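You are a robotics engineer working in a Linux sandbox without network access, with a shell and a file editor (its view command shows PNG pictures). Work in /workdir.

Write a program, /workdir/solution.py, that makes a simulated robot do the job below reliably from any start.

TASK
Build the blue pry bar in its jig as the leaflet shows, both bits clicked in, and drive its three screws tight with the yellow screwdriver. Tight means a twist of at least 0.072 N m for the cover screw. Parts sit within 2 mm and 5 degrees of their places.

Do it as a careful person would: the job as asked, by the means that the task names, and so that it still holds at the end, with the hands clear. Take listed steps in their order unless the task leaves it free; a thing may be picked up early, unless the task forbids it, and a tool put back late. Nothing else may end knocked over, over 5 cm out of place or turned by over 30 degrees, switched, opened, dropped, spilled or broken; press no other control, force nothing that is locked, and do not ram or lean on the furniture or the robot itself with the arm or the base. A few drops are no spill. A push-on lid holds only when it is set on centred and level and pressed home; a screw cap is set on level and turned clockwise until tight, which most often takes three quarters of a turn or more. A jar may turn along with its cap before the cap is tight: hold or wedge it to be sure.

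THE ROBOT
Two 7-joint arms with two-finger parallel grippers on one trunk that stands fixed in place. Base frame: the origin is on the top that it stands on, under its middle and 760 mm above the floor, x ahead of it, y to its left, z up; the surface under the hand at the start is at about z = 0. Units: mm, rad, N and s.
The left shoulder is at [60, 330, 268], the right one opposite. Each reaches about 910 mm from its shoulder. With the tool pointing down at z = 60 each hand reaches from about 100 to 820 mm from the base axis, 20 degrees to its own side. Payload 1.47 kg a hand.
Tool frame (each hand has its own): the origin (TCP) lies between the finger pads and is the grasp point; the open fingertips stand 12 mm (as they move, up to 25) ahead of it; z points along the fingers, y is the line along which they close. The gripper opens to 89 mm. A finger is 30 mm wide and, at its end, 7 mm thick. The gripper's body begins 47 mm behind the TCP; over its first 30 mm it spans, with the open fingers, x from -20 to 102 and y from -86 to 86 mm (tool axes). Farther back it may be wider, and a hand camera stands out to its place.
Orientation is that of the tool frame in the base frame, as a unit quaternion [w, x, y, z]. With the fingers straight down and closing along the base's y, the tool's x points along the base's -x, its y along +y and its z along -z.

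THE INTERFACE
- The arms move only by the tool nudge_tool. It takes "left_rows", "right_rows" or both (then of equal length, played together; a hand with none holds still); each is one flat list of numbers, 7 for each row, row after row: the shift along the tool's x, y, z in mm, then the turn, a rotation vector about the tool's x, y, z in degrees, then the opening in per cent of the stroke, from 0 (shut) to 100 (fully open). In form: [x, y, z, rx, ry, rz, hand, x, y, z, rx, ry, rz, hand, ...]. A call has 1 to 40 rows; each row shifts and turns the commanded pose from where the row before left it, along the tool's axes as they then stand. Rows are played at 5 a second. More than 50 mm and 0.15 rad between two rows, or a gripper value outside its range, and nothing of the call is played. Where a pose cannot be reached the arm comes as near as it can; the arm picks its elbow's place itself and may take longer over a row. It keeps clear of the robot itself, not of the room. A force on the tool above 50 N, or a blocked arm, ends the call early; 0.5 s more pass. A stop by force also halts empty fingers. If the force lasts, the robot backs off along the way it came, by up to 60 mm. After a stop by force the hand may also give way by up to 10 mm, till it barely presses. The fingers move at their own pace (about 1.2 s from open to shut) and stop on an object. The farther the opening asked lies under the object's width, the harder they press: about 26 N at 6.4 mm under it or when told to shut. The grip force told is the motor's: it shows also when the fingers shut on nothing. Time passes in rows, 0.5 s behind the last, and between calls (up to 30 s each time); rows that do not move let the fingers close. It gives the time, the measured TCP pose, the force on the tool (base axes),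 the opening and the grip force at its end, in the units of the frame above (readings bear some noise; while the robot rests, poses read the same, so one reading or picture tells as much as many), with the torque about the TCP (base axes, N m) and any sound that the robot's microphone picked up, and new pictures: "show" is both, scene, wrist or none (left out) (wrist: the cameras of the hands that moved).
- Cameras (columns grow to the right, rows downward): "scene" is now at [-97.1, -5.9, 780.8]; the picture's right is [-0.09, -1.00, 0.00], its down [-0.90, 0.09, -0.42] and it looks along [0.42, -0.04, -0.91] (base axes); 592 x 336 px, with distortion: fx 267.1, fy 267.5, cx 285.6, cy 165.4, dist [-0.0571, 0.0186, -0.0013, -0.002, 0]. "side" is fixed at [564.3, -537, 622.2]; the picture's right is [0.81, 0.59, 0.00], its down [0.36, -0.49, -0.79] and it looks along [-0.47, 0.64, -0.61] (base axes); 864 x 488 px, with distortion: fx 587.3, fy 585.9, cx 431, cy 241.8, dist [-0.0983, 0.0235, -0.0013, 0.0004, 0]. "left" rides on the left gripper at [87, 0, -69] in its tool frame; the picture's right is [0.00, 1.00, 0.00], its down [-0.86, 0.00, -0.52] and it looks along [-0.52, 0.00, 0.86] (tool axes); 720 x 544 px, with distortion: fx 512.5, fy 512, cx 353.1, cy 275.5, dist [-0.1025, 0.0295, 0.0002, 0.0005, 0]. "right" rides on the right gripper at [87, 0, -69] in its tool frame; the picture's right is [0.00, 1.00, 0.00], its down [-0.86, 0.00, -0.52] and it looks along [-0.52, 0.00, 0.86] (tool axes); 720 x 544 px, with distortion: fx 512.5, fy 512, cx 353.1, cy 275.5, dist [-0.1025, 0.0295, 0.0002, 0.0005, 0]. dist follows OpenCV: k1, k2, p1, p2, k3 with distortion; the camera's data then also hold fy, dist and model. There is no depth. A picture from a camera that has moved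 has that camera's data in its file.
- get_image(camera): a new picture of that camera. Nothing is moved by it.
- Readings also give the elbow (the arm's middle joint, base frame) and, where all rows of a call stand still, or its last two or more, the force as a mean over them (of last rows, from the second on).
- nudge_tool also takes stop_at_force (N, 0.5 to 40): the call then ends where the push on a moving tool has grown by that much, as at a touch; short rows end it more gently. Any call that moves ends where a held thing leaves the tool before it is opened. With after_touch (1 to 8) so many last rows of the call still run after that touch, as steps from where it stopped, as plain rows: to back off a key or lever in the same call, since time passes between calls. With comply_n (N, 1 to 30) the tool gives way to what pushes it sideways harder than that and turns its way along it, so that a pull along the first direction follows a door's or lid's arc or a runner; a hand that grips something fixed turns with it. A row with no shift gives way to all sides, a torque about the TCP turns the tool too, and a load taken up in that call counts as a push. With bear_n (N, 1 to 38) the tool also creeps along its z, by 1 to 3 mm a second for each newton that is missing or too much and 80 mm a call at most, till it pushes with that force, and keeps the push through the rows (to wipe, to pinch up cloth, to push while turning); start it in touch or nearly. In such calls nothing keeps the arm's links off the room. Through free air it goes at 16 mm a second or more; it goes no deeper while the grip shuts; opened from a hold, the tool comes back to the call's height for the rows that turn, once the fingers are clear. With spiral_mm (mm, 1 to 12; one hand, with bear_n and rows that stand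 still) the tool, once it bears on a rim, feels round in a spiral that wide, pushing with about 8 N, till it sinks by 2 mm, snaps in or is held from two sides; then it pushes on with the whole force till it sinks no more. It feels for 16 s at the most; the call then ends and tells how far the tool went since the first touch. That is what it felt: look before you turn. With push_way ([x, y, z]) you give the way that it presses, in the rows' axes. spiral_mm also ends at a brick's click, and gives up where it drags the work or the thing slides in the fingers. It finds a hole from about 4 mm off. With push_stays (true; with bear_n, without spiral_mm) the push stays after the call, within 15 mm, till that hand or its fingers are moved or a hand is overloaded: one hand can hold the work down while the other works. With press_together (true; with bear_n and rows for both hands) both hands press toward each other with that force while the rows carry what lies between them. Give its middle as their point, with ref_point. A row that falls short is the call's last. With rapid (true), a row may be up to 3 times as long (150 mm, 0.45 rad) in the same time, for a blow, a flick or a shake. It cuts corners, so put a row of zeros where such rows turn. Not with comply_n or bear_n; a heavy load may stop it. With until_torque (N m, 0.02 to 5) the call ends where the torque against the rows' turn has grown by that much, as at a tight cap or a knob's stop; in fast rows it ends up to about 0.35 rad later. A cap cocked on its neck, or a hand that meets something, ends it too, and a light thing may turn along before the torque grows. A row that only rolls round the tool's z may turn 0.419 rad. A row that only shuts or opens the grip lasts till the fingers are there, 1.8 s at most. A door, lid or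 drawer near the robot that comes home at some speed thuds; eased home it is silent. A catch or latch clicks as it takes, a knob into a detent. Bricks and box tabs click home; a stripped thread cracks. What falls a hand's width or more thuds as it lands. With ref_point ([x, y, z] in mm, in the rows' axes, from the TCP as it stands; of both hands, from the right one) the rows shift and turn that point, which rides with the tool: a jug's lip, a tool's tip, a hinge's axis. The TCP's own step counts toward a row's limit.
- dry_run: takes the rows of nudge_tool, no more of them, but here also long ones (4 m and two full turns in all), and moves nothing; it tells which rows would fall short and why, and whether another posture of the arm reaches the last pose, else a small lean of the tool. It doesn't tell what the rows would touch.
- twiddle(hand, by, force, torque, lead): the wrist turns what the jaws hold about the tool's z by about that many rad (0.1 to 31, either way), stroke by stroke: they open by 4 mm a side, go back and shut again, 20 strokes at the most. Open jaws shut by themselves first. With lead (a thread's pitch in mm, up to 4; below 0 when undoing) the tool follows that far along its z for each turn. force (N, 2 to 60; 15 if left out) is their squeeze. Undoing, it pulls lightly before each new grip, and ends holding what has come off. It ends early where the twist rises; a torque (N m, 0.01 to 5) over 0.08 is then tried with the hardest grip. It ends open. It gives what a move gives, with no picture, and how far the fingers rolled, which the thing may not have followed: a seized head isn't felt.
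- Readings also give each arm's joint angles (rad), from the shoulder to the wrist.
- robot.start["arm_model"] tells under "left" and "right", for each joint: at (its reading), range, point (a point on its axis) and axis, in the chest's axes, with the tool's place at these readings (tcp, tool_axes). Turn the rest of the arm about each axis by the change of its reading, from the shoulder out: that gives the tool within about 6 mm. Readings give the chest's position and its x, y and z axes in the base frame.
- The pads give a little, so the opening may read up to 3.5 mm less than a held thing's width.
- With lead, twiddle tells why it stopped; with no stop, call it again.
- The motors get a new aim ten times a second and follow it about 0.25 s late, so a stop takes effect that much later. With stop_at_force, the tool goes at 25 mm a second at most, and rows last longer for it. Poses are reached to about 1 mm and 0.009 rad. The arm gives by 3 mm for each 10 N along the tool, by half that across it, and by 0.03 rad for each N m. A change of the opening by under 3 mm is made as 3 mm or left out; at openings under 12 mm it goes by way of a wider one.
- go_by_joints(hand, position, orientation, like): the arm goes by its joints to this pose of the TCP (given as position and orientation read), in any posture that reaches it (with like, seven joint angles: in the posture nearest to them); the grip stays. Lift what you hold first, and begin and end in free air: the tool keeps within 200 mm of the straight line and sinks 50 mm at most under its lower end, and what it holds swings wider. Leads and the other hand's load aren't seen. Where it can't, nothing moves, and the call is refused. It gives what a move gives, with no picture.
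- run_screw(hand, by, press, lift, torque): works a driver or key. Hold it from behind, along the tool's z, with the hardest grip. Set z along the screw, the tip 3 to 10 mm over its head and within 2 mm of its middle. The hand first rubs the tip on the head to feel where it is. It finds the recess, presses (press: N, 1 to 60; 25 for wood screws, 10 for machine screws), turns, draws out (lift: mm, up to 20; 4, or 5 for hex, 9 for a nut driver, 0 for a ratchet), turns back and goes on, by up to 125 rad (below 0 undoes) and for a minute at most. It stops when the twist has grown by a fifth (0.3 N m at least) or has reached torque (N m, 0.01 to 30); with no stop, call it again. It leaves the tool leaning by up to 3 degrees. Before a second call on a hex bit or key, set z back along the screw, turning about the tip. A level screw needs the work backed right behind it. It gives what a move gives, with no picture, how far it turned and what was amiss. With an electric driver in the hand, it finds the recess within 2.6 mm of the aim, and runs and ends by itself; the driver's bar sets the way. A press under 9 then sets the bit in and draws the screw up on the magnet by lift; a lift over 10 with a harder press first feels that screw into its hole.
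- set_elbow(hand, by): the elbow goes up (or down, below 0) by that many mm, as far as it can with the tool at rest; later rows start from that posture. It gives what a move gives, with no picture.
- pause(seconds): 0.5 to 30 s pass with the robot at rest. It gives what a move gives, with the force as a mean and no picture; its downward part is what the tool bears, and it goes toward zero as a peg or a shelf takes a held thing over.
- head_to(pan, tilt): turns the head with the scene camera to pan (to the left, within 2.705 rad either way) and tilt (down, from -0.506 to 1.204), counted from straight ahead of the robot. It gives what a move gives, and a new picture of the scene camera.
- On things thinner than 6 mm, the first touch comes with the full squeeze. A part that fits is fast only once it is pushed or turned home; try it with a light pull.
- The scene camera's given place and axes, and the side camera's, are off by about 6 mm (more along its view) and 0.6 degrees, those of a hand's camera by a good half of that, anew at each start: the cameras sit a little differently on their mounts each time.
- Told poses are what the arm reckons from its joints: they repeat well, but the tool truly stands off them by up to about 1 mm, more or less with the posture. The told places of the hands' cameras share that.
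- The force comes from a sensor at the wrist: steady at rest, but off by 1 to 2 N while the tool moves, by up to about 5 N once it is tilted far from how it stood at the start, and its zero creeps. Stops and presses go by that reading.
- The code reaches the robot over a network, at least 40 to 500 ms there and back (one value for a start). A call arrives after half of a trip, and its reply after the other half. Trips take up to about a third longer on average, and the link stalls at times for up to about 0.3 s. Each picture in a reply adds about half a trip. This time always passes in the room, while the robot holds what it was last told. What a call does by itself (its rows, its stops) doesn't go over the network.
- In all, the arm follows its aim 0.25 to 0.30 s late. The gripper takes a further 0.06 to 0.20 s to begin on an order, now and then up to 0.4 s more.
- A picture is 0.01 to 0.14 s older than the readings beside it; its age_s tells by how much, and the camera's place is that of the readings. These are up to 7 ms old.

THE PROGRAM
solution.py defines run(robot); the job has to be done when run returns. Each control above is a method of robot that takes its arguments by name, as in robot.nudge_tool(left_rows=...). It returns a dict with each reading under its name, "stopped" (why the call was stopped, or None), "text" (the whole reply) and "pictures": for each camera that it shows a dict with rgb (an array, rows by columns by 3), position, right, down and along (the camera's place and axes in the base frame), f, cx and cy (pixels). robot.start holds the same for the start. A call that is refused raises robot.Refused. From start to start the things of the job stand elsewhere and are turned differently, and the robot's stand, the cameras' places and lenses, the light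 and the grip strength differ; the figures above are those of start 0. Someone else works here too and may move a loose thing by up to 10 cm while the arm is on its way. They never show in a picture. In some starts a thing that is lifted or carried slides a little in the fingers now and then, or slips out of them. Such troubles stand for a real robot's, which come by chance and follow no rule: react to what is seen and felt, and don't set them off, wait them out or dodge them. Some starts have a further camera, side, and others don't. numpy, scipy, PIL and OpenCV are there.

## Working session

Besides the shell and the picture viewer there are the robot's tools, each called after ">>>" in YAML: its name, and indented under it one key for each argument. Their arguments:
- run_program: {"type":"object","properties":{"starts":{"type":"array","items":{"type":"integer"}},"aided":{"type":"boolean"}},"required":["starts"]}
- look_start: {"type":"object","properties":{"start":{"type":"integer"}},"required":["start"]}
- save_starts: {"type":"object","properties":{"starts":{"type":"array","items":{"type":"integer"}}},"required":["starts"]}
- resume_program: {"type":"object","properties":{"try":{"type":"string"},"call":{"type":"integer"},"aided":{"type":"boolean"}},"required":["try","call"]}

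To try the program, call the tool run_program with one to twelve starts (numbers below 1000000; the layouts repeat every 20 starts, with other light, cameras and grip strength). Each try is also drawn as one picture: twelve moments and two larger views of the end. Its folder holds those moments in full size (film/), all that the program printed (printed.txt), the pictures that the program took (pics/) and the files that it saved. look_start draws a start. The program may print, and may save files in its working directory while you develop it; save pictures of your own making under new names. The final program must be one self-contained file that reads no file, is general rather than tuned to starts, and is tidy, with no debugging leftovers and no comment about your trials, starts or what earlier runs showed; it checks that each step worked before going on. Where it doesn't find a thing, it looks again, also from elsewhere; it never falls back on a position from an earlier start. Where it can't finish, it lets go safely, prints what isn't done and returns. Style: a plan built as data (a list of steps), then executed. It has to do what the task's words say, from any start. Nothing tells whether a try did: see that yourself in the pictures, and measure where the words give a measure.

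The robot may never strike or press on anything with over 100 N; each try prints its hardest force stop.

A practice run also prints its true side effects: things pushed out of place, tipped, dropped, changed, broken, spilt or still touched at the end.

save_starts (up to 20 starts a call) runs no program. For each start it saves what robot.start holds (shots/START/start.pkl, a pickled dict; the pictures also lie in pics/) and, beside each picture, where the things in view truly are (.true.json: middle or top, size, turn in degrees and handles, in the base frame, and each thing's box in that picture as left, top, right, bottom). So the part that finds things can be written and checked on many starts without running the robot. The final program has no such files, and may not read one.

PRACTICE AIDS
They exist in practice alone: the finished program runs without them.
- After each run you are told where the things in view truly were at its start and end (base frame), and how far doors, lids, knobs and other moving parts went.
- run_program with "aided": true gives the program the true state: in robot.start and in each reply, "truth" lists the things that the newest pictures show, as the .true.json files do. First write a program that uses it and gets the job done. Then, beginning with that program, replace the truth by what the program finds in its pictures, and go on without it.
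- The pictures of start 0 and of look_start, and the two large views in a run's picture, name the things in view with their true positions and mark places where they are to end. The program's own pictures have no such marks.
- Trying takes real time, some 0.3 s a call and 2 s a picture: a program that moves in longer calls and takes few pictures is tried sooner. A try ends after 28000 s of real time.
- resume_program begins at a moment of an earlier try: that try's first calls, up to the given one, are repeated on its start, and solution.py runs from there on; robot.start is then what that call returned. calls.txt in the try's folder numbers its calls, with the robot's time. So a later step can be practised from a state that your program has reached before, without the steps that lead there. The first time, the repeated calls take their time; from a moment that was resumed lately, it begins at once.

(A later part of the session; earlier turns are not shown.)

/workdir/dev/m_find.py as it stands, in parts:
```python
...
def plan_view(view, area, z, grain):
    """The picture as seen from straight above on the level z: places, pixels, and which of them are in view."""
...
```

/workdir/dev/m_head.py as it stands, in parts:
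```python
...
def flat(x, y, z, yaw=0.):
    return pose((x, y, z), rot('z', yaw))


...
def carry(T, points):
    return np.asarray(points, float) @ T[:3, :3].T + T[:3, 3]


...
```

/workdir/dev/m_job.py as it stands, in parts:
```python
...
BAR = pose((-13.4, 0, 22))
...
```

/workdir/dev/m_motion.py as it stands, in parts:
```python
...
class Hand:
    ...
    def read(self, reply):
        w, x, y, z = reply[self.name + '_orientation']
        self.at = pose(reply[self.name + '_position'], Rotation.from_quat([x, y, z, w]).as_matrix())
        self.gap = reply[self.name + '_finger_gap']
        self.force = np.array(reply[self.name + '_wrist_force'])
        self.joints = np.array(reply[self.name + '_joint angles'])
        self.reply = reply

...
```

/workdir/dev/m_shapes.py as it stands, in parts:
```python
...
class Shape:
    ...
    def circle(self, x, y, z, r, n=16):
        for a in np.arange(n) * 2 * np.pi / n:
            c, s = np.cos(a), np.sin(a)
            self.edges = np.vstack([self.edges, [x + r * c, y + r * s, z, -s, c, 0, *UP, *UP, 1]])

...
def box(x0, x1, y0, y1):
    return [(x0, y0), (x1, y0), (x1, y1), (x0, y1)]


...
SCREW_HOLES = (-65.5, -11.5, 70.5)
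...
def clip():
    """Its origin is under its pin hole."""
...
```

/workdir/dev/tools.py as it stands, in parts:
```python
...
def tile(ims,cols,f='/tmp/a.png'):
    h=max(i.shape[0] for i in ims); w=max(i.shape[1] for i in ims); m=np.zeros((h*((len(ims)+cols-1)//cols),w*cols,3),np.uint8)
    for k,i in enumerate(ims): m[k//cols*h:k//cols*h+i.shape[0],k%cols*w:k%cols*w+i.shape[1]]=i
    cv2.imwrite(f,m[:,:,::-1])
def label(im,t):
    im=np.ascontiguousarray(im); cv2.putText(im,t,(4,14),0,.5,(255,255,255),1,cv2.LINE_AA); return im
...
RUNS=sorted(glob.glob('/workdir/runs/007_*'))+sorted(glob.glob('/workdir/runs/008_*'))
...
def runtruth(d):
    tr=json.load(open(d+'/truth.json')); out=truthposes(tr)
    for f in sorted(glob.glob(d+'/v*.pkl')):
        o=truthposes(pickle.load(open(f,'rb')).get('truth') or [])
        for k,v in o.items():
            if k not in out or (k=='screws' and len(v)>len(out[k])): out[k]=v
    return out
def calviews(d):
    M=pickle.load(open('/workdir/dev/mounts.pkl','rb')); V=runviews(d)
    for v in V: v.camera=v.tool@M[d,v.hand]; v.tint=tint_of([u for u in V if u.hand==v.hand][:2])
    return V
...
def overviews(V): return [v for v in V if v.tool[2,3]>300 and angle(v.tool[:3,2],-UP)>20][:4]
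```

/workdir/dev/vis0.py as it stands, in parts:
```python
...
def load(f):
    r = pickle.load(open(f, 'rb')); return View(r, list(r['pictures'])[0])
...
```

```bash
cd /workdir/dev; cat m_job.py; cat x_hand.py; cat logwrap.py; cat tools.py
```

```text
# ---------------------------------------------------------------- the job

class Part:
    """How a part is handled.

    seat: its pose in the bar's frame; onto: the thing that it is lined up with; hold: where the fingertips go, in
    its own frame; width: what they grip; drop: how far over its seat it is let go; lead: how far over its seat it
    may first touch.
    """

    def __init__(self, kind, seat, onto, hold, width, drop, lead):
        self.kind, self.shape, self.seat, self.onto = kind, SHAPES[kind], seat, onto
        self.hold, self.width, self.drop, self.lead = hold, width, drop, lead

    def grasp(self, yaw):
        return pose((self.hold[0], 0, self.hold[1] + finger_reach(self.width)), pointing_down(yaw))


PARTS = {
    'back plate': Part('back plate', flat(0, 0, 0), 'jig', (0, -1), 22, 0., 7.5),
    'core': Part('core', flat(0, 0, 4), 'back plate', (8, 1), 22, 0., 11.3),
    'red bit': Part('red bit', flat(POCKETS[0], 0, 13.2), 'core', (-3, -2), 7.3, 0, 1),
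    'green bit': Part('green bit', flat(POCKETS[1], 0, 13.2, 180), 'core', (-3, -2), 7.3, 0, 1),
    'cover plate': Part('cover plate', flat(0, 0, 10), 'core', (0, -1.5), 22, 2., 5.3),
    'clip': Part('clip', flat(PINS[0], 0, 13), 'cover plate', (14, 1), 12, 0., 2.3),
    'rear screw': Part('screw', flat(SCREW_HOLES[0], 0, 4), 'cover plate', (0, 11), 9, 2., 10.5),
    'middle screw': Part('screw', flat(SCREW_HOLES[1], 0, 4), 'cover plate', (0, 11), 9, 2., 9),
    'front screw': Part('screw', flat(SCREW_HOLES[2], 0, 4), 'cover plate', (0, 11), 9, 2., 9),
}
BAR = pose((-13.4, 0, 22))
BENCH = (60, 420, -520, 380)
LEVELS = {'jig': [0], 'screwdriver': [15.5]}
TRAVEL = 105.


def at_height(T, z):
    return raised(T, z - T[2, 3])


def levelled(T):
    return flat(*T[:3, 3], bearing(T[:3, 0]))


def around(T, reach):
    return (T[0, 3] - reach, min(T[0, 3] + reach, BENCH[1]), T[1, 3] - reach, T[1, 3] + reach)


class Job:
    def __init__(self, robot):
        self.robot = robot
        self.left, self.right = Hand(robot, 'left'), Hand(robot, 'right')
        self.hand, self.surveyed = None, []
        self.jig, self.built = None, {}

    # ---- hands

    def park(self, hand):
        hand.go(at_height(hand.aim, max(hand.aim[2, 3], 260)))
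        hand.swing_to(pose((290, 730 * hand.side, 330), pointing_down(60 * hand.side)))

    def use(self, hand):
        """Parks the other hand and brings this one over the bench."""
        if hand is self.hand:
            return
        self.park(self.left if hand is self.right else self.right)
        self.hand = hand
        hand.go(at_height(hand.aim, max(hand.aim[2, 3], 330)))
        hand.swing_to(pose((290, 100 * hand.side, 320), pointing_down(180, 25)))
        if hand.mount is MOUNT:
            self.survey()

    def travel(self, T):
        """Poses that lead to T over everything on the bench."""
        aim = self.hand.aim
        return at_height(aim, max(aim[2, 3], TRAVEL)), at_height(T, max(T[2, 3], TRAVEL)), T

    # ---- looking

    def survey(self):
        hand = self.hand
        hand.opening = STROKE
        hand.go(at_height(hand.aim, max(hand.aim[2, 3], 200)))
        views = [hand.look(pose((290, y * hand.side - 35, 320), pointing_down(180, 25))) for y in (210, 30, -150)]
        if hand.mount is MOUNT:
            hand.mount, share = calibrate(views)
            hand.tint = tint_of(views)
            dbg('calibrated', hand.name, share, inv(MOUNT) @ hand.mount)
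            for view in views:
                view.camera, view.tint = view.tool @ hand.mount, hand.tint
        self.surveyed = views

    def assembly(self):
        """The jig with all that is in it, as one shape."""
        shape = Shape()
        shape.spots = SHAPES['jig'].spots
        shape.add(SHAPES['jig'], np.eye(4))
        for name, T in self.built.items():
            shape.add(PARTS[name].shape, T)
        return shape

    def candidates(self, kind, views, area, others=()):
        if kind == 'screw':
            found = [f for view in views for f in find_heads(view, area, 21)]
        else:
            shape = self.assembly() if kind == 'jig' else SHAPES[kind]
            found = [f for view in views for f in find_shape(view, shape, area, LEVELS.get(kind, [13]), others)]
        return distinct(sorted(found, key=lambda f: -f[0]), 8, 6)

    def find_jig(self):
        self.use(self.right)
        score, T = self.candidates('jig', self.surveyed, BENCH)[0]
        self.jig = at_height(levelled(T), 0)
        dbg('jig', score, T)

    def see_work(self, view, onto, others=()):
        """Finds the jig again near its last place; gives the bar's frame as the thing onto shows it."""
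        whole = self.assembly()
        T = view.search(whole, self.jig, offsets((4, .7), (4, .7), None, None, None, (1.5, .5)), 2, others)[0]
        self.jig, share = refine([view], whole, T, (3, 3, 1.5, .2, .2, 2), others)
        dbg('  jig', share, self.jig)
        if onto == 'jig':
            return self.jig @ BAR
        rest = [(SHAPES['jig'], self.jig)] + [(PARTS[n].shape, self.jig @ T) for n, T in self.built.items() if n != onto]
        T, share = refine([view], PARTS[onto].shape, self.jig @ self.built[onto], (.7, .7, .3, .1, .1, .5), [*others, *rest], (3, 2, 2))
        self.built[onto] = inv(self.jig) @ T
        dbg('  onto', share, inv(BAR) @ self.built[onto])
        return T @ inv(PARTS[onto].seat)

    # ---- parts

    def choose(self, part, T):
        """The hand and the grasp, in the part's frame, that serve best for taking it at T and setting it in."""
        seat = self.jig @ BAR @ part.seat
        ways = [(hand, part.grasp(yaw)) for hand in (self.left, self.right) for yaw in (0, 180)]
        return max(ways, key=lambda w: min(w[0].room(T @ w[1], seat @ w[1]), 45) + 10 * (w[0] is self.hand))

    def take(self, name):
        part = PARTS[name]
        found = self.candidates(part.kind, self.surveyed, BENCH)
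        if part.kind == 'screw':
            found = [f for f in found if all(norm((f[1] - U)[:2, 3]) > 12 for U in self.used)]
        score, T = found[0]
        if part.kind == 'screw':
            T = flat(*T[:3, 3], 90)
        dbg(name, 'survey', score, T)
        hand, grasp = self.choose(part, T)
        self.use(hand)
        dbg('  hand', hand.name, heading((T @ grasp)[:3, :3]), hand.room(T @ grasp, self.jig @ BAR @ part.seat @ grasp))
        hand.opening = STROKE
        vantages = [at_height(levelled(T) @ grasp @ pose((10 if part.width > 20 else -30, y, 0)), TRAVEL) for y in (-40, 40)]
        first = hand.look(*self.travel(max(vantages, key=hand.room)))
        found = self.candidates(part.kind, [first], around(T, 110))
        if part.kind == 'screw':
            found = sorted(found, key=lambda f: norm((f[1] - T)[:2, 3]))
            found = [(s, flat(*F[:3, 3], 90)) for s, F in found]
        score, T = found[0]
        dbg('  first', score, T)
        hand.opening = part.width + 20
        second = hand.look(raised(levelled(T) @ grasp, 35))
        sight = unit(first.camera[:3, 3] - T[:3, 3])
        tries = [refine([first, second], part.shape, pose(sight * d) @ T, (3, 3, 3, 1, .01, 3) if part.kind != 'screw' else (3, 3, 3, .01, .01, .01)) for d in steps(8, 2)]
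        T, share = max(tries, key=lambda t: t[1])
        dbg('  second', share, T)
        self.used.append(T)
        T = levelled(T)
        hand.opening = part.width + 10
        hand.go(raised(T @ grasp, 14))
        short = hand.feel(T @ grasp, 4)
        held = inv(hand.at) @ T
        hand.grip(0, free=False)
        dbg('  gripped', short, hand.gap, hand.force, inv(grasp @ held))
        hand.go(raised(hand.aim, 15), step=5)
        held[1, 3] = 0
        return held

    def see_held(self, view, part, held):
        T = view.search(part.shape, view.tool @ held, offsets((3, .4), None, None, None, None, None), 2)[0]
        T, share = refine([view], part.shape, T, (3, .5, .5, .5, 1, 1) if part.kind != 'screw' else (1, 1, .3, .5, .5, .01))
        dbg('  held', share, inv(held) @ inv(view.tool) @ T, self.hand.gap)
        return inv(view.tool) @ T

    def set_in(self, name, held):
        part, hand = PARTS[name], self.hand
        goal = self.jig @ BAR @ part.seat @ inv(held)
        peeks = [raised(goal @ pose((0, y, 0)), 40) for y in (-38, 38)]
        view = hand.look(*self.travel(max(peeks, key=hand.room)))
        held = self.see_held(view, part, held)
        bar = self.see_work(view, part.onto, [(part.shape, view.tool @ held)])
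        goal = bar @ part.seat @ inv(held)
        view = hand.look(raised(goal, 40), raised(goal, part.lead + 4))
        dbg('  hover off', inv(raised(goal, part.lead + 4)) @ hand.at)
        short = hand.feel(raised(goal, part.drop - 1), 3.5)
        dbg('  short', short, hand.force, hand.reply['stopped'], inv(goal) @ hand.at)
        hand.grip(part.width + 8, free=False, show='wrist')
        hand.go(raised(hand.aim, 20), step=7)
        hand.opening = STROKE
        view = hand.look(raised(goal, 55))
        self.built[name] = inv(self.jig) @ bar @ part.seat
        self.see_work(view, part.onto)
        rest = [(SHAPES['jig'], self.jig)] + [(PARTS[n].shape, self.jig @ T) for n, T in self.built.items() if n != name]
        T, share = refine([view], part.shape, self.jig @ self.built[name], (1, 1, 2, 1, 1, 2), rest)
        dbg('  placed', share, inv(self.jig @ self.built[name]) @ T)

    def fit(self, name):
        self.set_in(name, self.take(name))
        if 'bit' in name:
            self.click(name)

    def click(self, name):
        part, hand = PARTS[name], self.hand
        bit = self.jig @ self.built[name]
        goal = pose(carry(bit, (-2, 0, 3.2 + finger_reach(0))), pointing_down(heading(hand.aim[:3, :3])))
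        hand.opening = 0
        hand.go(raised(goal, 25))
        hand.grip(0)
        hand.go(raised(goal, 5))
        dbg('  touch', hand.feel(raised(goal, -4), 3), hand.force, inv(goal) @ hand.at)
        for k in range(10):
            hand.play([raised(hand.aim, -1.3)] * 3, False)
            dbg('  press', hand.force, inv(goal) @ hand.at, hand.reply['text'][-200:].split('head pan')[1], set(hand.reply) - set(self.robot.start))
            if hand.force[2] > 30:
                break
        hand.go(raised(goal, 25))
        hand.opening = STROKE
        hand.look(raised(goal, 55))
        dbg('  truth', [(t['centre'], t['foot_top_z']) for t in LOG.truth if name.split()[0] + ' band' in t['name']])
        self.built[name] = self.built[name] @ pose((0, 0, -3))


def run(robot):
    job = Job(robot)
    job.used = []
    job.find_jig()
    try:
        for name in PARTS:
            job.fit(name)
    finally:
        _pk.dump(MISS, open('miss.pkl', 'wb'))

def run(robot):
    job = Job(robot)
    left, right = job.left, job.right
    job.find_jig()
    job.use(left)
    shape = SHAPES['screwdriver']
    score, T = job.candidates('screwdriver', job.surveyed, BENCH)[0]
    dbg('driver', score, T)
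    grasp = pose((84, 0, 14), pointing_down(0))
    T = at_height(levelled(T), 16)
    first = left.look(*job.travel(at_height(T @ grasp @ pose((-30, -30, 0)), 150)))
    score, T = job.candidates('screwdriver', [first], around(T, 250))[0]
    dbg('first', score, T)
    left.opening = 52
    second = left.look(raised(at_height(levelled(T), 16) @ grasp @ pose((-50, 0, 0)), 50))
    T, share = refine([first, second], shape, T, (3, 3, 3, .01, 3, 3))
    dbg('second', share, T)
    lying = T
    left.go(raised(levelled(T) @ grasp, 50), raised(levelled(T) @ grasp, 20))
    dbg('short', left.feel(levelled(T) @ grasp, 4))
    held = inv(left.at) @ T
    left.grip(0, free=False, show='wrist')
    dbg('gripped', left.gap, left.force, held)
    view = left.look(raised(left.aim, 60))
    T, share = refine([view], shape, view.tool @ held, (2, 1, 2, .01, 3, 1))
    dbg('held', share, inv(view.tool) @ T, left.gap, left.force)
    held = inv(view.tool) @ T
    offer = pose((240, 20, 150), pointing_down(80, -45))
    left.go(at_height(left.aim, 150), pose(offer[:3, 3], pointing_down(80)), offer)
    dbg('offer', left.joints, left.reply['left_elbow'])
    driver = left.at @ held
    take = driver @ pose((32, 0, 0), rot('y', 90) @ rot('z', 180))
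    dbg('take', take, take[:3, 0], take[:3, 2])
    right.swing_to(pose((270, -230, 300), pointing_down(80)))
    right.opening = 60
    back = take @ pose((0, 0, -75))
    view = right.look(back)
    dbg('back', right.joints, right.reply['right_elbow'])
    T, share = refine([view], shape, driver, (2, 2, 2, .01, 1, 1), [(fingers(left.gap), left.at)], (8, 5, 3, 2, 2))
    dbg('seen', share, inv(driver) @ T)
    dbg(robot.dry_run(**right.rows(right.aim, right.path(back, take @ pose((0, 0, 15)), 5)))['text'])
    view = right.look(take @ pose((0, 0, -30)))
    T, share = refine([view], shape, driver, (2, 2, 2, .01, 1, 1), [(fingers(left.gap), left.at)], (8, 5, 3, 2, 2))
    dbg('seen', share, inv(driver) @ T)
    dbg('short', right.feel(take, 4, 3), right.reply['stopped'])
    mine = inv(right.at) @ driver
    right.grip(0, free=False, show='both')
    dbg('both', right.gap, right.force, right.reply['left_wrist_force'])
    left.grip(55, free=False)
    left.go(left.aim @ pose((0, 0, -60)), step=15)
    view = right.look()
    T, share = refine([view], shape, view.tool @ mine, (2, 2, 2, .01, 1, 1), (), (8, 5, 3, 2, 2))
    dbg('mine', share, inv(view.tool) @ T, carry(inv(view.tool) @ T, (203.5, 0, 0)), right.gap)
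    job.park(left)
    view = right.look(pose((240, -60, 260), pointing_down(80)))
    T, share = refine([view], shape, view.tool @ mine, (2, 2, 2, .01, 1, 1), (), (8, 5, 3, 2, 2))
    dbg('mine', share, inv(view.tool) @ T, carry(inv(view.tool) @ T, (203.5, 0, 0)), right.gap)


# ---- dev logging
import pickle as _pk
class _Log:
    def __init__(s, robot):
        s._r = robot; s.start = robot.start; s.Refused = robot.Refused; s.n = 0; s.f = open('replies.txt', 'w')
    def __getattr__(s, name):
        fn = getattr(s._r, name)
        def call(**kw):
            s.n += 1
            brief = {k: (v if 'rows' not in k else '%d rows, last %s' % (len(v) // 7, np.round(v[-7:], 1).tolist())) for k, v in kw.items()}
            s.f.write('#%d %s %s\n' % (s.n, name, brief))
            try:
                r = fn(**kw)
            except s.Refused as e:
                s.f.write('REFUSED %s\n' % e); s.f.flush(); raise
            s.f.write(r['text'] + '\n'); s.f.flush()
            if r.get('pictures'):
                d = dict(r); d['pictures'] = {c: dict(p, rgb=cv2.imencode('.png', p['rgb'])[1]) for c, p in r['pictures'].items()}
                d['mounts'] = {h.name: h.mount for h in _HANDS}; d['tints'] = {h.name: h.tint for h in _HANDS}
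                _pk.dump(d, open('v%03d.pkl' % s.n, 'wb'))
            if 'truth' in r: s.truth = r['truth'] or s.truth
            return r
        return call
_HANDS = []
_DBG = open('dbg.txt', 'w')
def dbg(*items):
    def text(v):
        if isinstance(v, np.ndarray) and v.shape == (4, 4):
            return '[%s|%s]' % (' '.join('%.1f' % x for x in v[:3, 3]), ' '.join('%.1f' % x for x in Rotation.from_matrix(v[:3, :3]).as_euler('xyz', degrees=True)))
        return '%.2f' % v if isinstance(v, float) else str(v)
    print('#%d' % LOG.n, *map(text, items), file=_DBG, flush=True)


_init0 = Hand.__init__
def _init(self, *a):
    _init0(self, *a); _HANDS.append(self)
Hand.__init__ = _init
_run0 = run
def run(robot):
    r = _Log(robot); r.truth = robot.start.get('truth')
    globals()['LOG'] = r
    try:
        _run0(r)
    except Exception as e:
        import traceback
        dbg(traceback.format_exc()); print('CRASH', repr(e)[:200])
import pickle,glob,os,sys,json,time
D='/workdir/dev/'
for m in ['m_head','m_shapes','m_vision','m_find','m_motion','m_job']:
    if os.path.exists(D+m+'.py'): exec(compile(open(D+m+'.py').read(),D+m+'.py','exec'))
MOUNT0=pose((87,0,-69),rot('y',-31.17)@rot('z',90))
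def told(p):
    U,_,Vt=np.linalg.svd(np.array([p['right'],p['down'],p['along']]).T); return pose(p['position'],U@Vt)
def oldview(f,cam=None,gap=88.9):
    r=pickle.load(open(f,'rb')); p=list(r['pictures'].values())[0]
    v=View(p,told(p)@inv(MOUNT0),gap,MOUNT0,np.zeros(2))
    if cam is not None: v.camera=cam
    return v
def overlay(v,items,scale=2,crop=None,gamma=1):
    im=cv2.resize((255*(v.rgb/255.)**gamma).astype(np.uint8),None,fx=scale,fy=scale,interpolation=cv2.INTER_CUBIC); allu=[]
    for k,(S,T) in enumerate(items):
        P,Tn=v.edges(S,T,[o for j,o in enumerate(items) if j!=k])
        if not len(P): continue
        uv,n=v.normals(T,P,Tn); a,st=v.seek(uv,n,2)
        for u,ok in zip(uv,(abs(a)<1)&(st>7)):
            cv2.circle(im,tuple(int(x) for x in np.round(((u+.5)*scale-.5)*16)),18,(0,255,0) if ok else (255,0,255),-1,cv2.LINE_AA,4)
        allu.append(uv)
    if crop is not None and allu:
        u=np.vstack(allu)*scale; c=(u.min(0)+u.max(0))/2; w,h=crop
        x0=int(np.clip(c[0]-w/2,0,max(0,im.shape[1]-w))); y0=int(np.clip(c[1]-h/2,0,max(0,im.shape[0]-h))); im=im[y0:y0+h,x0:x0+w]
    return im
def tile(ims,cols,f='/tmp/a.png'):
    h=max(i.shape[0] for i in ims); w=max(i.shape[1] for i in ims); m=np.zeros((h*((len(ims)+cols-1)//cols),w*cols,3),np.uint8)
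    for k,i in enumerate(ims): m[k//cols*h:k//cols*h+i.shape[0],k%cols*w:k%cols*w+i.shape[1]]=i
    cv2.imwrite(f,m[:,:,::-1])
def label(im,t):
    im=np.ascontiguousarray(im); cv2.putText(im,t,(4,14),0,.5,(255,255,255),1,cv2.LINE_AA); return im
def show(T): return '[%s | %s]'%(' '.join('%.2f'%x for x in T[:3,3]),' '.join('%.2f'%x for x in Rotation.from_matrix(T[:3,:3]).as_euler('xyz',degrees=True)))
def runviews(d):
    out=[]
    for f in sorted(glob.glob(d+'/v*.pkl')):
        r=pickle.load(open(f,'rb'))
        for c,p in r['pictures'].items():
            if c not in('left','right'): continue
            p=dict(p,rgb=cv2.imdecode(p['rgb'],1))
            w,x,y,z=r[c+'_orientation']; T=pose(r[c+'_position'],Rotation.from_quat([x,y,z,w]).as_matrix())
            v=View(p,T,r[c+'_finger_gap'],r['mounts'][c],r.get('tints',{}).get(c,np.zeros(2))); v.hand=c; v.n=int(f[-7:-4]); v.told=told(p); v.reply=r; out.append(v)
    return out
def small(im,s): return cv2.resize(im,None,fx=s,fy=s,interpolation=cv2.INTER_AREA)
RUNS=sorted(glob.glob('/workdir/runs/007_*'))+sorted(glob.glob('/workdir/runs/008_*'))
TN={'pry bar jig':('jig',0,0),'pry bar back plate':('back plate',0,0),'pry bar core':('core',13.5,0),'pry bar cover plate':('cover plate',0,0),'pocket clip':('clip',8.4,0),'red banded bit':('red bit',0,3.2),'green banded bit':('green bit',0,3.2),'cover screw':('screw',0,0)}
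def truthposes(truth):
    out={}
    for t in truth:
        if t['name'] in TN:
            n,dx,dz=TN[t['name']]
            T=flat(*t['centre'][:2],t['foot_top_z'][0]+dz,t['yaw']+180*(n=='green bit'))@pose((-dx,0,0))
            if n=='screw': out.setdefault('screws',[]).append(T)
            else: out[n]=T
        elif t['name']=='cross screwdriver' and t['size'][0]>195:
            out['screwdriver']=flat(*t['centre'][:2],15.5,t['yaw'])@pose((-102,0,0))
    return out
def runtruth(d):
    tr=json.load(open(d+'/truth.json')); out=truthposes(tr)
    for f in sorted(glob.glob(d+'/v*.pkl')):
        o=truthposes(pickle.load(open(f,'rb')).get('truth') or [])
        for k,v in o.items():
            if k not in out or (k=='screws' and len(v)>len(out[k])): out[k]=v
    return out
def calviews(d):
    M=pickle.load(open('/workdir/dev/mounts.pkl','rb')); V=runviews(d)
    for v in V: v.camera=v.tool@M[d,v.hand]; v.tint=tint_of([u for u in V if u.hand==v.hand][:2])
    return V
def scatter(sets,xr,yr,size=(700,600),grid=.5):
    im=np.full((size[1],size[0],3),255,np.uint8); f=lambda x,y:(int((x-xr[0])/(xr[1]-xr[0])*size[0]),int((yr[1]-y)/(yr[1]-yr[0])*size[1]))
    for x in np.arange(np.ceil(xr[0]/grid)*grid,xr[1],grid): cv2.line(im,f(x,yr[0]),f(x,yr[1]),(220,220,220)); cv2.putText(im,'%.1f'%x,f(x,yr[0]+.02),0,.4,(0,0,0))
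    for y in np.arange(np.ceil(yr[0]/grid)*grid,yr[1],grid): cv2.line(im,f(xr[0],y),f(xr[1],y),(220,220,220)); cv2.putText(im,'%.1f'%y,f(xr[0],y),0,.4,(0,0,0))
    cols=[(255,0,0),(0,160,0),(0,0,255),(255,160,0),(160,0,200),(0,190,190),(120,70,0),(255,0,200),(0,0,0),(150,150,150),(140,220,0)]
    for k,(n,(x,y)) in enumerate(sets.items()):
        for a,b in zip(x,y): cv2.circle(im,f(a,b),1,cols[k%11],-1)
        cv2.putText(im,n,(40,16+15*k),0,.5,cols[k%11])
    return im

def overviews(V): return [v for v in V if v.tool[2,3]>300 and angle(v.tool[:3,2],-UP)>20][:4]
```

View /workdir/start0/pics/000_side.png

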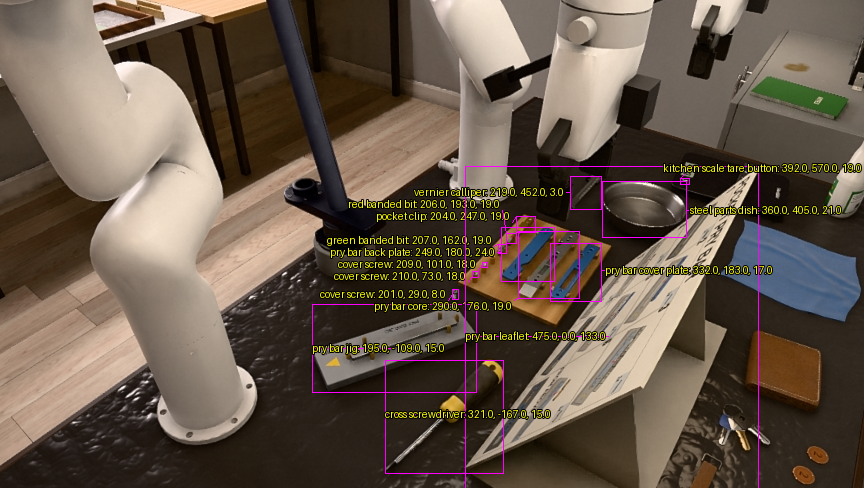

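```bash
cd /workdir; ls runs; ls runs/014_start13 | head -80; cat runs/014_start13/dbg.txt | head -120; cat dev/lay.py
```

```text
002_start0
003_start0
004_start0
005_start5
006_start0
006_start1
007_start0
007_start1
007_start2
007_start3
007_start4
007_start5
007_start6
007_start7
007_start8
007_start9
008_start30
008_start31
008_start32
008_start33
008_start34
008_start35
008_start36
008_start37
008_start38
008_start39
009_start5
010_start5
011_start10
012_start13
013_start13
014_start13
014_start33
014_start7
015_start13
calls.txt
film
film.png
miss.pkl
pics
printed.txt
replies.txt
solution.py
v006.pkl
v007.pkl
v008.pkl
v009.pkl
v010.pkl
v015.pkl
v016.pkl
v018.pkl
v020.pkl
v021.pkl
v022.pkl
v027.pkl
v028.pkl
v030.pkl
v032.pkl
v033.pkl
v034.pkl
v039.pkl
v040.pkl
v042.pkl
v044.pkl
v060.pkl
v061.pkl
v062.pkl
v067.pkl
v068.pkl
v070.pkl
v072.pkl
v088.pkl
v089.pkl
v090.pkl
v095.pkl
v096.pkl
v098.pkl
v100.pkl
v101.pkl
v102.pkl
v107.pkl
v108.pkl
v110.pkl
v112.pkl
v113.pkl
v114.pkl
v119.pkl
v120.pkl
v122.pkl
v124.pkl
v125.pkl
v126.pkl
v131.pkl
v132.pkl
v134.pkl
v136.pkl
v137.pkl
v138.pkl
v143.pkl
v144.pkl
v146.pkl
v148.pkl
exec(open('/workdir/dev/tools.py').read())
def alltruth(k):
    out=[]
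    for f in glob.glob('/workdir/shots/%d/pics/*.true.json'%k):
        for t in json.load(open(f))['things']:
            if not any(u['name']==t['name'] and norm(np.array(u['centre'])-t['centre'])<3 for u in out): out.append(t)
    d=RUNS[k]
    tr=json.load(open(d+'/truth.json'))
    for f in sorted(glob.glob(d+'/v*.pkl')): tr+=pickle.load(open(f,'rb')).get('truth') or []
    for t in tr:
        if not any(u['name']==t['name'] and norm(np.array(u['centre'])-t['centre'])<5 for u in out): out.append(t)
    return out
if __name__=='__main__':
    L=[alltruth(k) for k in range(20)]
    pickle.dump(L,open('/workdir/dev/layouts.pkl','wb'))
    ims=[]
    for k,tr in enumerate(L):
        s=.38; im=np.full((200,400,3),255,np.uint8)
        f=lambda p:(int(200-p[1]*s),int(190-p[0]*s))
        for c in [(60,330),(60,-330)]:
            cv2.circle(im,f(c),int(63*s),(0,0,0),1); cv2.circle(im,f(c),int(185*s),(255,150,150),1)
        cv2.circle(im,f((0,0)),int(45*s),(0,0,0),1); cv2.circle(im,f((0,0)),int(128*s),(255,150,150),1)
        for t in tr:
            if 'size' not in t: continue
            T=flat(*t['centre'],t['yaw']); a,b=t['size'][0]/2,t['size'][1]/2
            col=(0,0,255) if 'plate' in t['name'] else (255,0,0) if 'jig' in t['name'] else (200,150,0) if 'driver' in t['name'] else (255,0,255) if 'screw' in t['name'] else (90,90,90)
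            cv2.polylines(im,[np.array([f(p) for p in carry(T,[(*q,0) for q in box(-a,a,-b,b)])])],True,col,1)
            if 'jig' in t['name']:
                for x in SCREW_HOLES: cv2.circle(im,f(carry(T@BAR,(x,0,0))),2,(255,0,0),-1)
            if t['name']=='pry bar core':
                cv2.polylines(im,[np.array([f(p) for p in carry(T,[(*q,0) for q in box(-104,126,-107,57)])])],True,(0,160,0),1)
        cv2.putText(im,str(k),(5,195),0,.6,(0,0,0),1); cv2.rectangle(im,(0,0),(399,199),(200,200,200))
        ims.append(im)
    tile(ims,4)cat: runs/014_start13/dbg.txt: No such file or directory
```

```bash
cd /workdir; python3 - <<'E'
exec(open('/workdir/dev/tools.py').read())
L=pickle.load(open('/workdir/dev/layouts.pkl','rb'))
ims=[]
for k,tr in enumerate(L):
    s=.38; im=np.full((200,400,3),255,np.uint8)
    f=lambda p:(int(200-p[1]*s),int(190-p[0]*s))
    for c in [(60,330),(60,-330)]:
        cv2.circle(im,f(c),int(63*s),(0,0,0),1); cv2.circle(im,f(c),int(185*s),(255,150,150),1)
    cv2.circle(im,f((0,0)),int(45*s),(0,0,0),1); cv2.circle(im,f((0,0)),int(128*s),(255,150,150),1)
    for t in tr:
        if 'size' not in t: continue
        T=flat(*t['centre'],t['yaw']); a,b=t['size'][0]/2,t['size'][1]/2
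        col=(0,0,255) if 'plate' in t['name'] else (255,0,0) if 'jig' in t['name'] else (200,150,0) if 'driver' in t['name'] else (255,0,255) if 'screw' in t['name'] else (90,90,90)
        cv2.polylines(im,[np.array([f(p) for p in carry(T,[(*q,0) for q in box(-a,a,-b,b)])])],True,col,1)
        if 'jig' in t['name']:
            for x in SCREW_HOLES: cv2.circle(im,f(carry(T@BAR,(x,0,0))),2,(255,0,0),-1)
        if t['name']=='pry bar core':
            cv2.polylines(im,[np.array([f(p) for p in carry(T,[(*q,0) for q in box(-104,126,-107,57)])])],True,(0,160,0),1)
    cv2.putText(im,str(k),(5,195),0,.6,(0,0,0),1); cv2.rectangle(im,(0,0),(399,199),(200,200,200))
    ims.append(im)
tile(ims,4)
for k in (0,4,15):
    print(k)
    for t in L[k]:
        print('  ',t['name'],t.get('centre'),t.get('size'),t.get('yaw'),t.get('foot_top_z'))
E
```

```text
0
   pry bar jig [195.0, -109.0, 15.0] [220.0, 66.0, 29.0] -118.0 [0.0, 29.0]
   pry bar back plate [249.0, 180.0, 24.0] [159.0, 22.0, 15.0] 92.0 [16.0, 31.0]
   pry bar core [290.0, 176.0, 19.0] [186.0, 22.0, 6.0] -88.0 [16.0, 22.0]
   pry bar cover plate [332.0, 183.0, 17.0] [159.0, 22.0, 3.0] -88.0 [16.0, 19.0]
   pocket clip [204.0, 247.0, 19.0] [53.0, 12.0, 6.0] -88.0 [16.0, 22.0]
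   red banded bit [206.0, 193.0, 19.0] [25.0, 7.0, 6.0] -88.0 [16.0, 22.0]
   green banded bit [207.0, 162.0, 19.0] [25.0, 7.0, 6.0] -88.0 [16.0, 22.0]
   cover screw [201.0, 29.0, 8.0] [9.0, 9.0, 16.0] -154.0 [0.0, 16.0]
   cover screw [209.0, 101.0, 18.0] [9.0, 9.0, 16.0] -88.0 [10.0, 26.0]
   cover screw [210.0, 73.0, 18.0] [9.0, 9.0, 16.0] -88.0 [10.0, 26.0]
   pry bar leaflet [475.0, 0.0, 133.0] [420.0, 193.0, 265.0] -90.0 [0.0, 265.0]
   steel parts dish [360.0, 405.0, 21.0] [150.0, 146.0, 42.0] -90.0 [0.0, 42.0]
   cross screwdriver [321.0, -167.0, 15.0] [204.0, 34.0, 31.0] -97.0 [0.0, 31.0]
   kitchen scale tare button [392.0, 570.0, 19.0] None None None
   tip-end screw [491.0, 588.0, 25.0] [7.0, 7.0, 9.0] -88.0 [21.0, 30.0]
   vernier calliper [219.0, 452.0, 3.0] [164.0, 47.0, 3.0] -90.0 [0.0, 7.0]
   calliper slide [231.0, 499.0, 4.0] None None None
   parts board [269.0, 175.0, 11.0] [230.0, 170.0, 22.0] -88.0 [0.0, 22.0]
   cross screwdriver [304.0, -385.0, 11.0] [172.0, 26.0, 23.0] 3.0 [0.0, 23.0]
   flat screwdriver [309.0, -435.0, 11.0] [172.0, 26.0, 23.0] -2.0 [0.0, 23.0]
   wristwatch [610.0, -140.0, 5.0] [235.0, 40.0, 10.0] -93.0 [-1.0, 11.0]
   screw test block [280.0, -600.0, 10.0] [110.0, 50.0, 20.0] -84.0 [0.0, 20.0]
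   magnetic bit handle [294.0, -485.0, 11.0] [122.0, 26.0, 23.0] 1.0 [0.0, 23.0]
   marker pen [340.0, -700.0, 9.0] [135.0, 20.0, 18.0] 2.0 [0.0, 18.0]
4
   pry bar jig [185.0, -250.0, 15.0] [220.0, 66.0, 29.0] -90.0 [0.0, 29.0]
   pry bar back plate [181.0, 39.0, 24.0] [159.0, 22.0, 15.0] -88.0 [16.0, 31.0]
   pry bar core [224.0, 35.0, 19.0] [186.0, 22.0, 6.0] -88.0 [16.0, 22.0]
   pry bar cover plate [265.0, 42.0, 17.0] [159.0, 22.0, 3.0] -88.0 [16.0, 19.0]
   pocket clip [137.0, 106.0, 19.0] [53.0, 12.0, 6.0] -88.0 [16.0, 22.0]
   red banded bit [139.0, 52.0, 19.0] [25.0, 7.0, 6.0] -88.0 [16.0, 22.0]
   green banded bit [140.0, 21.0, 19.0] [25.0, 7.0, 6.0] -88.0 [16.0, 22.0]
   cover screw [147.0, -109.0, 8.0] [9.0, 9.0, 16.0] 80.0 [0.0, 16.0]
   cover screw [177.0, -118.0, 8.0] [9.0, 9.0, 16.0] 8.0 [0.0, 16.0]
   cover screw [144.0, -68.0, 18.0] [9.0, 9.0, 16.0] -88.0 [10.0, 26.0]
   pry bar leaflet [412.0, -169.0, 133.0] [420.0, 193.0, 265.0] -91.0 [0.0, 265.0]
   wallet [610.0, 20.0, 9.0] [110.0, 92.0, 18.0] -83.0 [0.0, 18.0]
   threadlocker cap [535.0, -480.0, 67.0] [21.0, 20.0, 24.0] -80.0 [55.0, 79.0]
   cross screwdriver [280.0, -310.0, 15.0] [204.0, 34.0, 31.0] -90.0 [0.0, 31.0]
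   size eight star bit [422.0, -532.0, 23.0] [25.0, 7.0, 6.0] 0.0 [10.0, 35.0]
   threadlocker stick [535.0, -480.0, 34.0] [20.0, 20.0, 68.0] -80.0 [0.0, 68.0]
   parts board [203.0, 34.0, 11.0] [230.0, 170.0, 22.0] -88.0 [0.0, 22.0]
   pry bar cover plate [404.0, 533.0, 26.0] [132.0, 18.0, 2.0] -94.0 [25.0, 28.0]
   kitchen scale [385.0, 520.0, 9.0] [170.0, 220.0, 18.0] -90.0 [0.0, 18.0]
   pocket pry bar [403.0, 521.0, 22.0] [156.0, 18.0, 7.0] -94.0 [18.0, 25.0]
   steel parts dish [310.0, 255.0, 21.0] [150.0, 146.0, 42.0] -90.0 [0.0, 42.0]
   vernier calliper [168.0, 302.0, 3.0] [164.0, 47.0, 3.0] -90.0 [0.0, 7.0]
   calliper slide [180.0, 349.0, 4.0] None None None
   cross screwdriver [254.0, -535.0, 11.0] [172.0, 26.0, 23.0] 3.0 [0.0, 23.0]
   flat screwdriver [259.0, -585.0, 11.0] [172.0, 26.0, 23.0] -2.0 [0.0, 23.0]
   two millimetre hex bit [448.0, -532.0, 23.0] [25.0, 7.0, 6.0] 0.0 [10.0, 35.0]
   tin lid [420.0, -750.0, 57.0] [70.0, 68.0, 7.0] -90.0 [54.0, 61.0]
15
   pry bar jig [149.0, -192.0, 15.0] [220.0, 66.0, 29.0] -89.0 [0.0, 29.0]
   pry bar back plate [203.0, 137.0, 24.0] [159.0, 22.0, 15.0] -89.0 [16.0, 31.0]
   pry bar core [246.0, 133.0, 19.0] [186.0, 22.0, 6.0] -89.0 [16.0, 22.0]
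   pry bar cover plate [287.0, 140.0, 17.0] [159.0, 22.0, 3.0] -89.0 [16.0, 19.0]
   pocket clip [160.0, 205.0, 19.0] [53.0, 12.0, 6.0] -89.0 [16.0, 22.0]
   red banded bit [161.0, 151.0, 19.0] [25.0, 7.0, 6.0] -89.0 [16.0, 22.0]
   green banded bit [162.0, 120.0, 19.0] [25.0, 7.0, 6.0] -89.0 [16.0, 22.0]
   cover screw [151.0, 7.0, 8.0] [9.0, 9.0, 16.0] 151.0 [0.0, 16.0]
   cover screw [163.0, 59.0, 18.0] [9.0, 9.0, 16.0] -89.0 [10.0, 26.0]
   cover screw [164.0, 31.0, 18.0] [9.0, 9.0, 16.0] -89.0 [10.0, 26.0]
   pry bar leaflet [425.0, -50.0, 133.0] [420.0, 193.0, 265.0] -90.0 [0.0, 265.0]
   polishing cloth [580.0, 381.0, 1.0] None None None
   steel parts dish [310.0, 355.0, 21.0] [150.0, 146.0, 42.0] -90.0 [0.0, 42.0]
   cross screwdriver [258.0, -215.0, 15.0] [204.0, 34.0, 31.0] -100.0 [0.0, 31.0]
   wristwatch [560.0, -190.0, 5.0] [235.0, 40.0, 10.0] -93.0 [-1.0, 11.0]
   wallet [610.0, 120.0, 9.0] [110.0, 92.0, 18.0] -83.0 [0.0, 18.0]
   bunch of keys [580.0, -10.0, 3.0] [70.0, 64.0, 7.0] -60.0 [0.0, 7.0]
   parts board [225.0, 132.0, 11.0] [230.0, 170.0, 22.0] -89.0 [0.0, 22.0]
   torch [650.0, -180.0, 22.0] [167.0, 44.0, 44.0] -86.0 [0.0, 44.0]
   coin [665.0, -35.0, 1.0] [24.0, 24.0, 2.0] -90.0 [0.0, 2.0]
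   kitchen scale tare button [294.0, 558.0, 19.0] None None None
   vernier calliper [169.0, 402.0, 3.0] [164.0, 47.0, 3.0] -90.0 [0.0, 7.0]
   kitchen scale [378.0, 617.0, 9.0] [170.0, 220.0, 18.0] -88.0 [0.0, 18.0]
   cross screwdriver [254.0, -435.0, 11.0] [172.0, 26.0, 23.0] 3.0 [0.0, 23.0]
   threadlocker cap [535.0, -380.0, 67.0] [21.0, 20.0, 24.0] -80.0 [55.0, 79.0]
   magnetic bit handle [244.0, -535.0, 11.0] [122.0, 26.0, 23.0] 1.0 [0.0, 23.0]
   flat screwdriver [259.0, -485.0, 11.0] [172.0, 26.0, 23.0] -2.0 [0.0, 23.0]
   marker pen [290.0, -750.0, 9.0] [135.0, 20.0, 18.0] 2.0 [0.0, 18.0]
```

View /tmp/a.png

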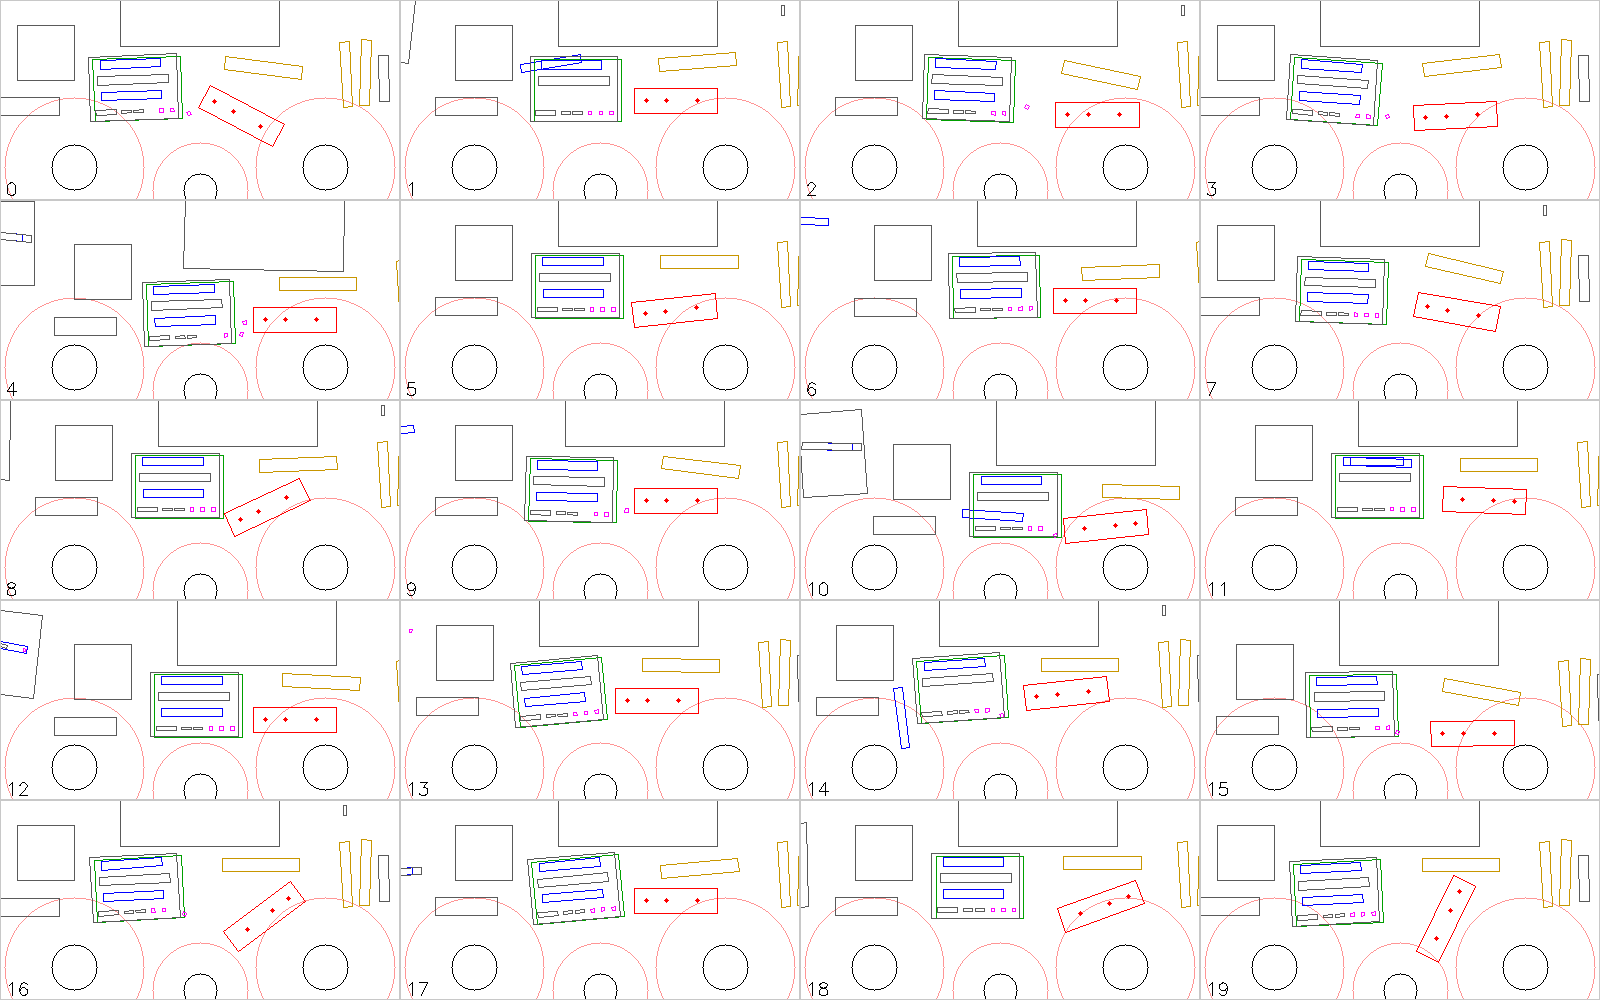

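```bash
cd /workdir
cp dev/m_job.py dev/m_job_draft.py
python3 - <<'E'
exec(open('/workdir/dev/tools.py').read())
ims=[]
for k in (2,4,5,6,10,11,12,15,18,0,13,16):
    d=RUNS[k]; V=overviews(calviews(d)); tr=runtruth(d)
    area=(40,440,-480,200)
    L=[]
    for v in V:
        places,rgb,seen=plan_view(v,area,8,2.)
        lum=rgb.max(-1); 
        L.append(np.where(seen,lum,np.nan))
    L=np.array(L); m=np.nanmin(np.where(np.isnan(L).all(0),0,L),0)
    med=np.median(m[m>0])
    im=np.repeat(m.clip(0,255)[...,None],3,2).astype(np.uint8)
    ob=cv2.morphologyEx((m>med+35).astype(np.uint8),cv2.MORPH_OPEN,np.ones((3,3),np.uint8))>0
    im[ob,0]=255
    ims.append(label(im[::-1,::-1].copy(),'%d %d'%(k,med)))
tile(ims,4)
E
```

```text
(no output)
```

View /tmp/a.png

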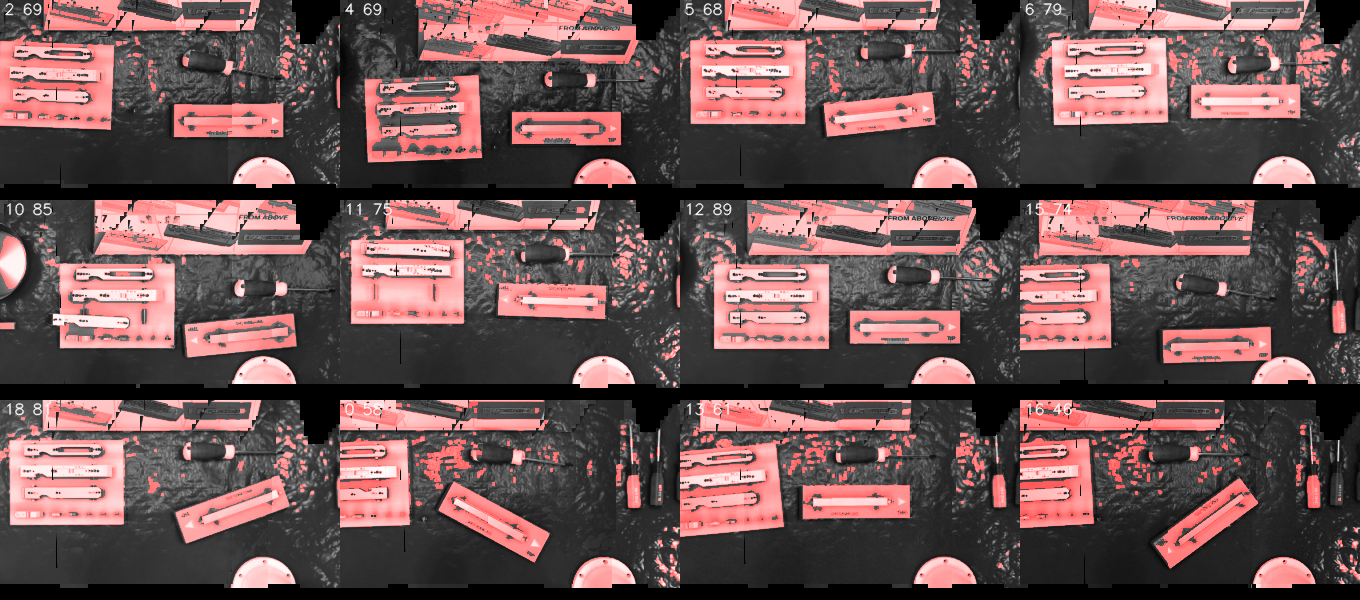

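```bash
cd /workdir; python3 - <<'E'
exec(open('/workdir/dev/tools.py').read())
ims=[]
for k in range(20):
    d=RUNS[k]; V=overviews(calviews(d))[:2]
    area=(40,440,-480,200)
    L=[]
    for v in V:
        places,rgb,seen=plan_view(v,area,8,2.)
        L.append(np.where(seen,rgb.max(-1),np.inf))
    m=np.min(L,0); m[np.isinf(m)]=0
    med=np.median(m[m>0])
    im=np.repeat(m.clip(0,255)[...,None],3,2).astype(np.uint8)
    ob=cv2.morphologyEx((m>med+35).astype(np.uint8),cv2.MORPH_OPEN,np.ones((9,9),np.uint8))>0
    im[ob,0]=255
    ims.append(label(im[::-1,::-1].copy(),'%d %d'%(k,med)))
tile(ims,4)
E
```

```text
(no output)
```

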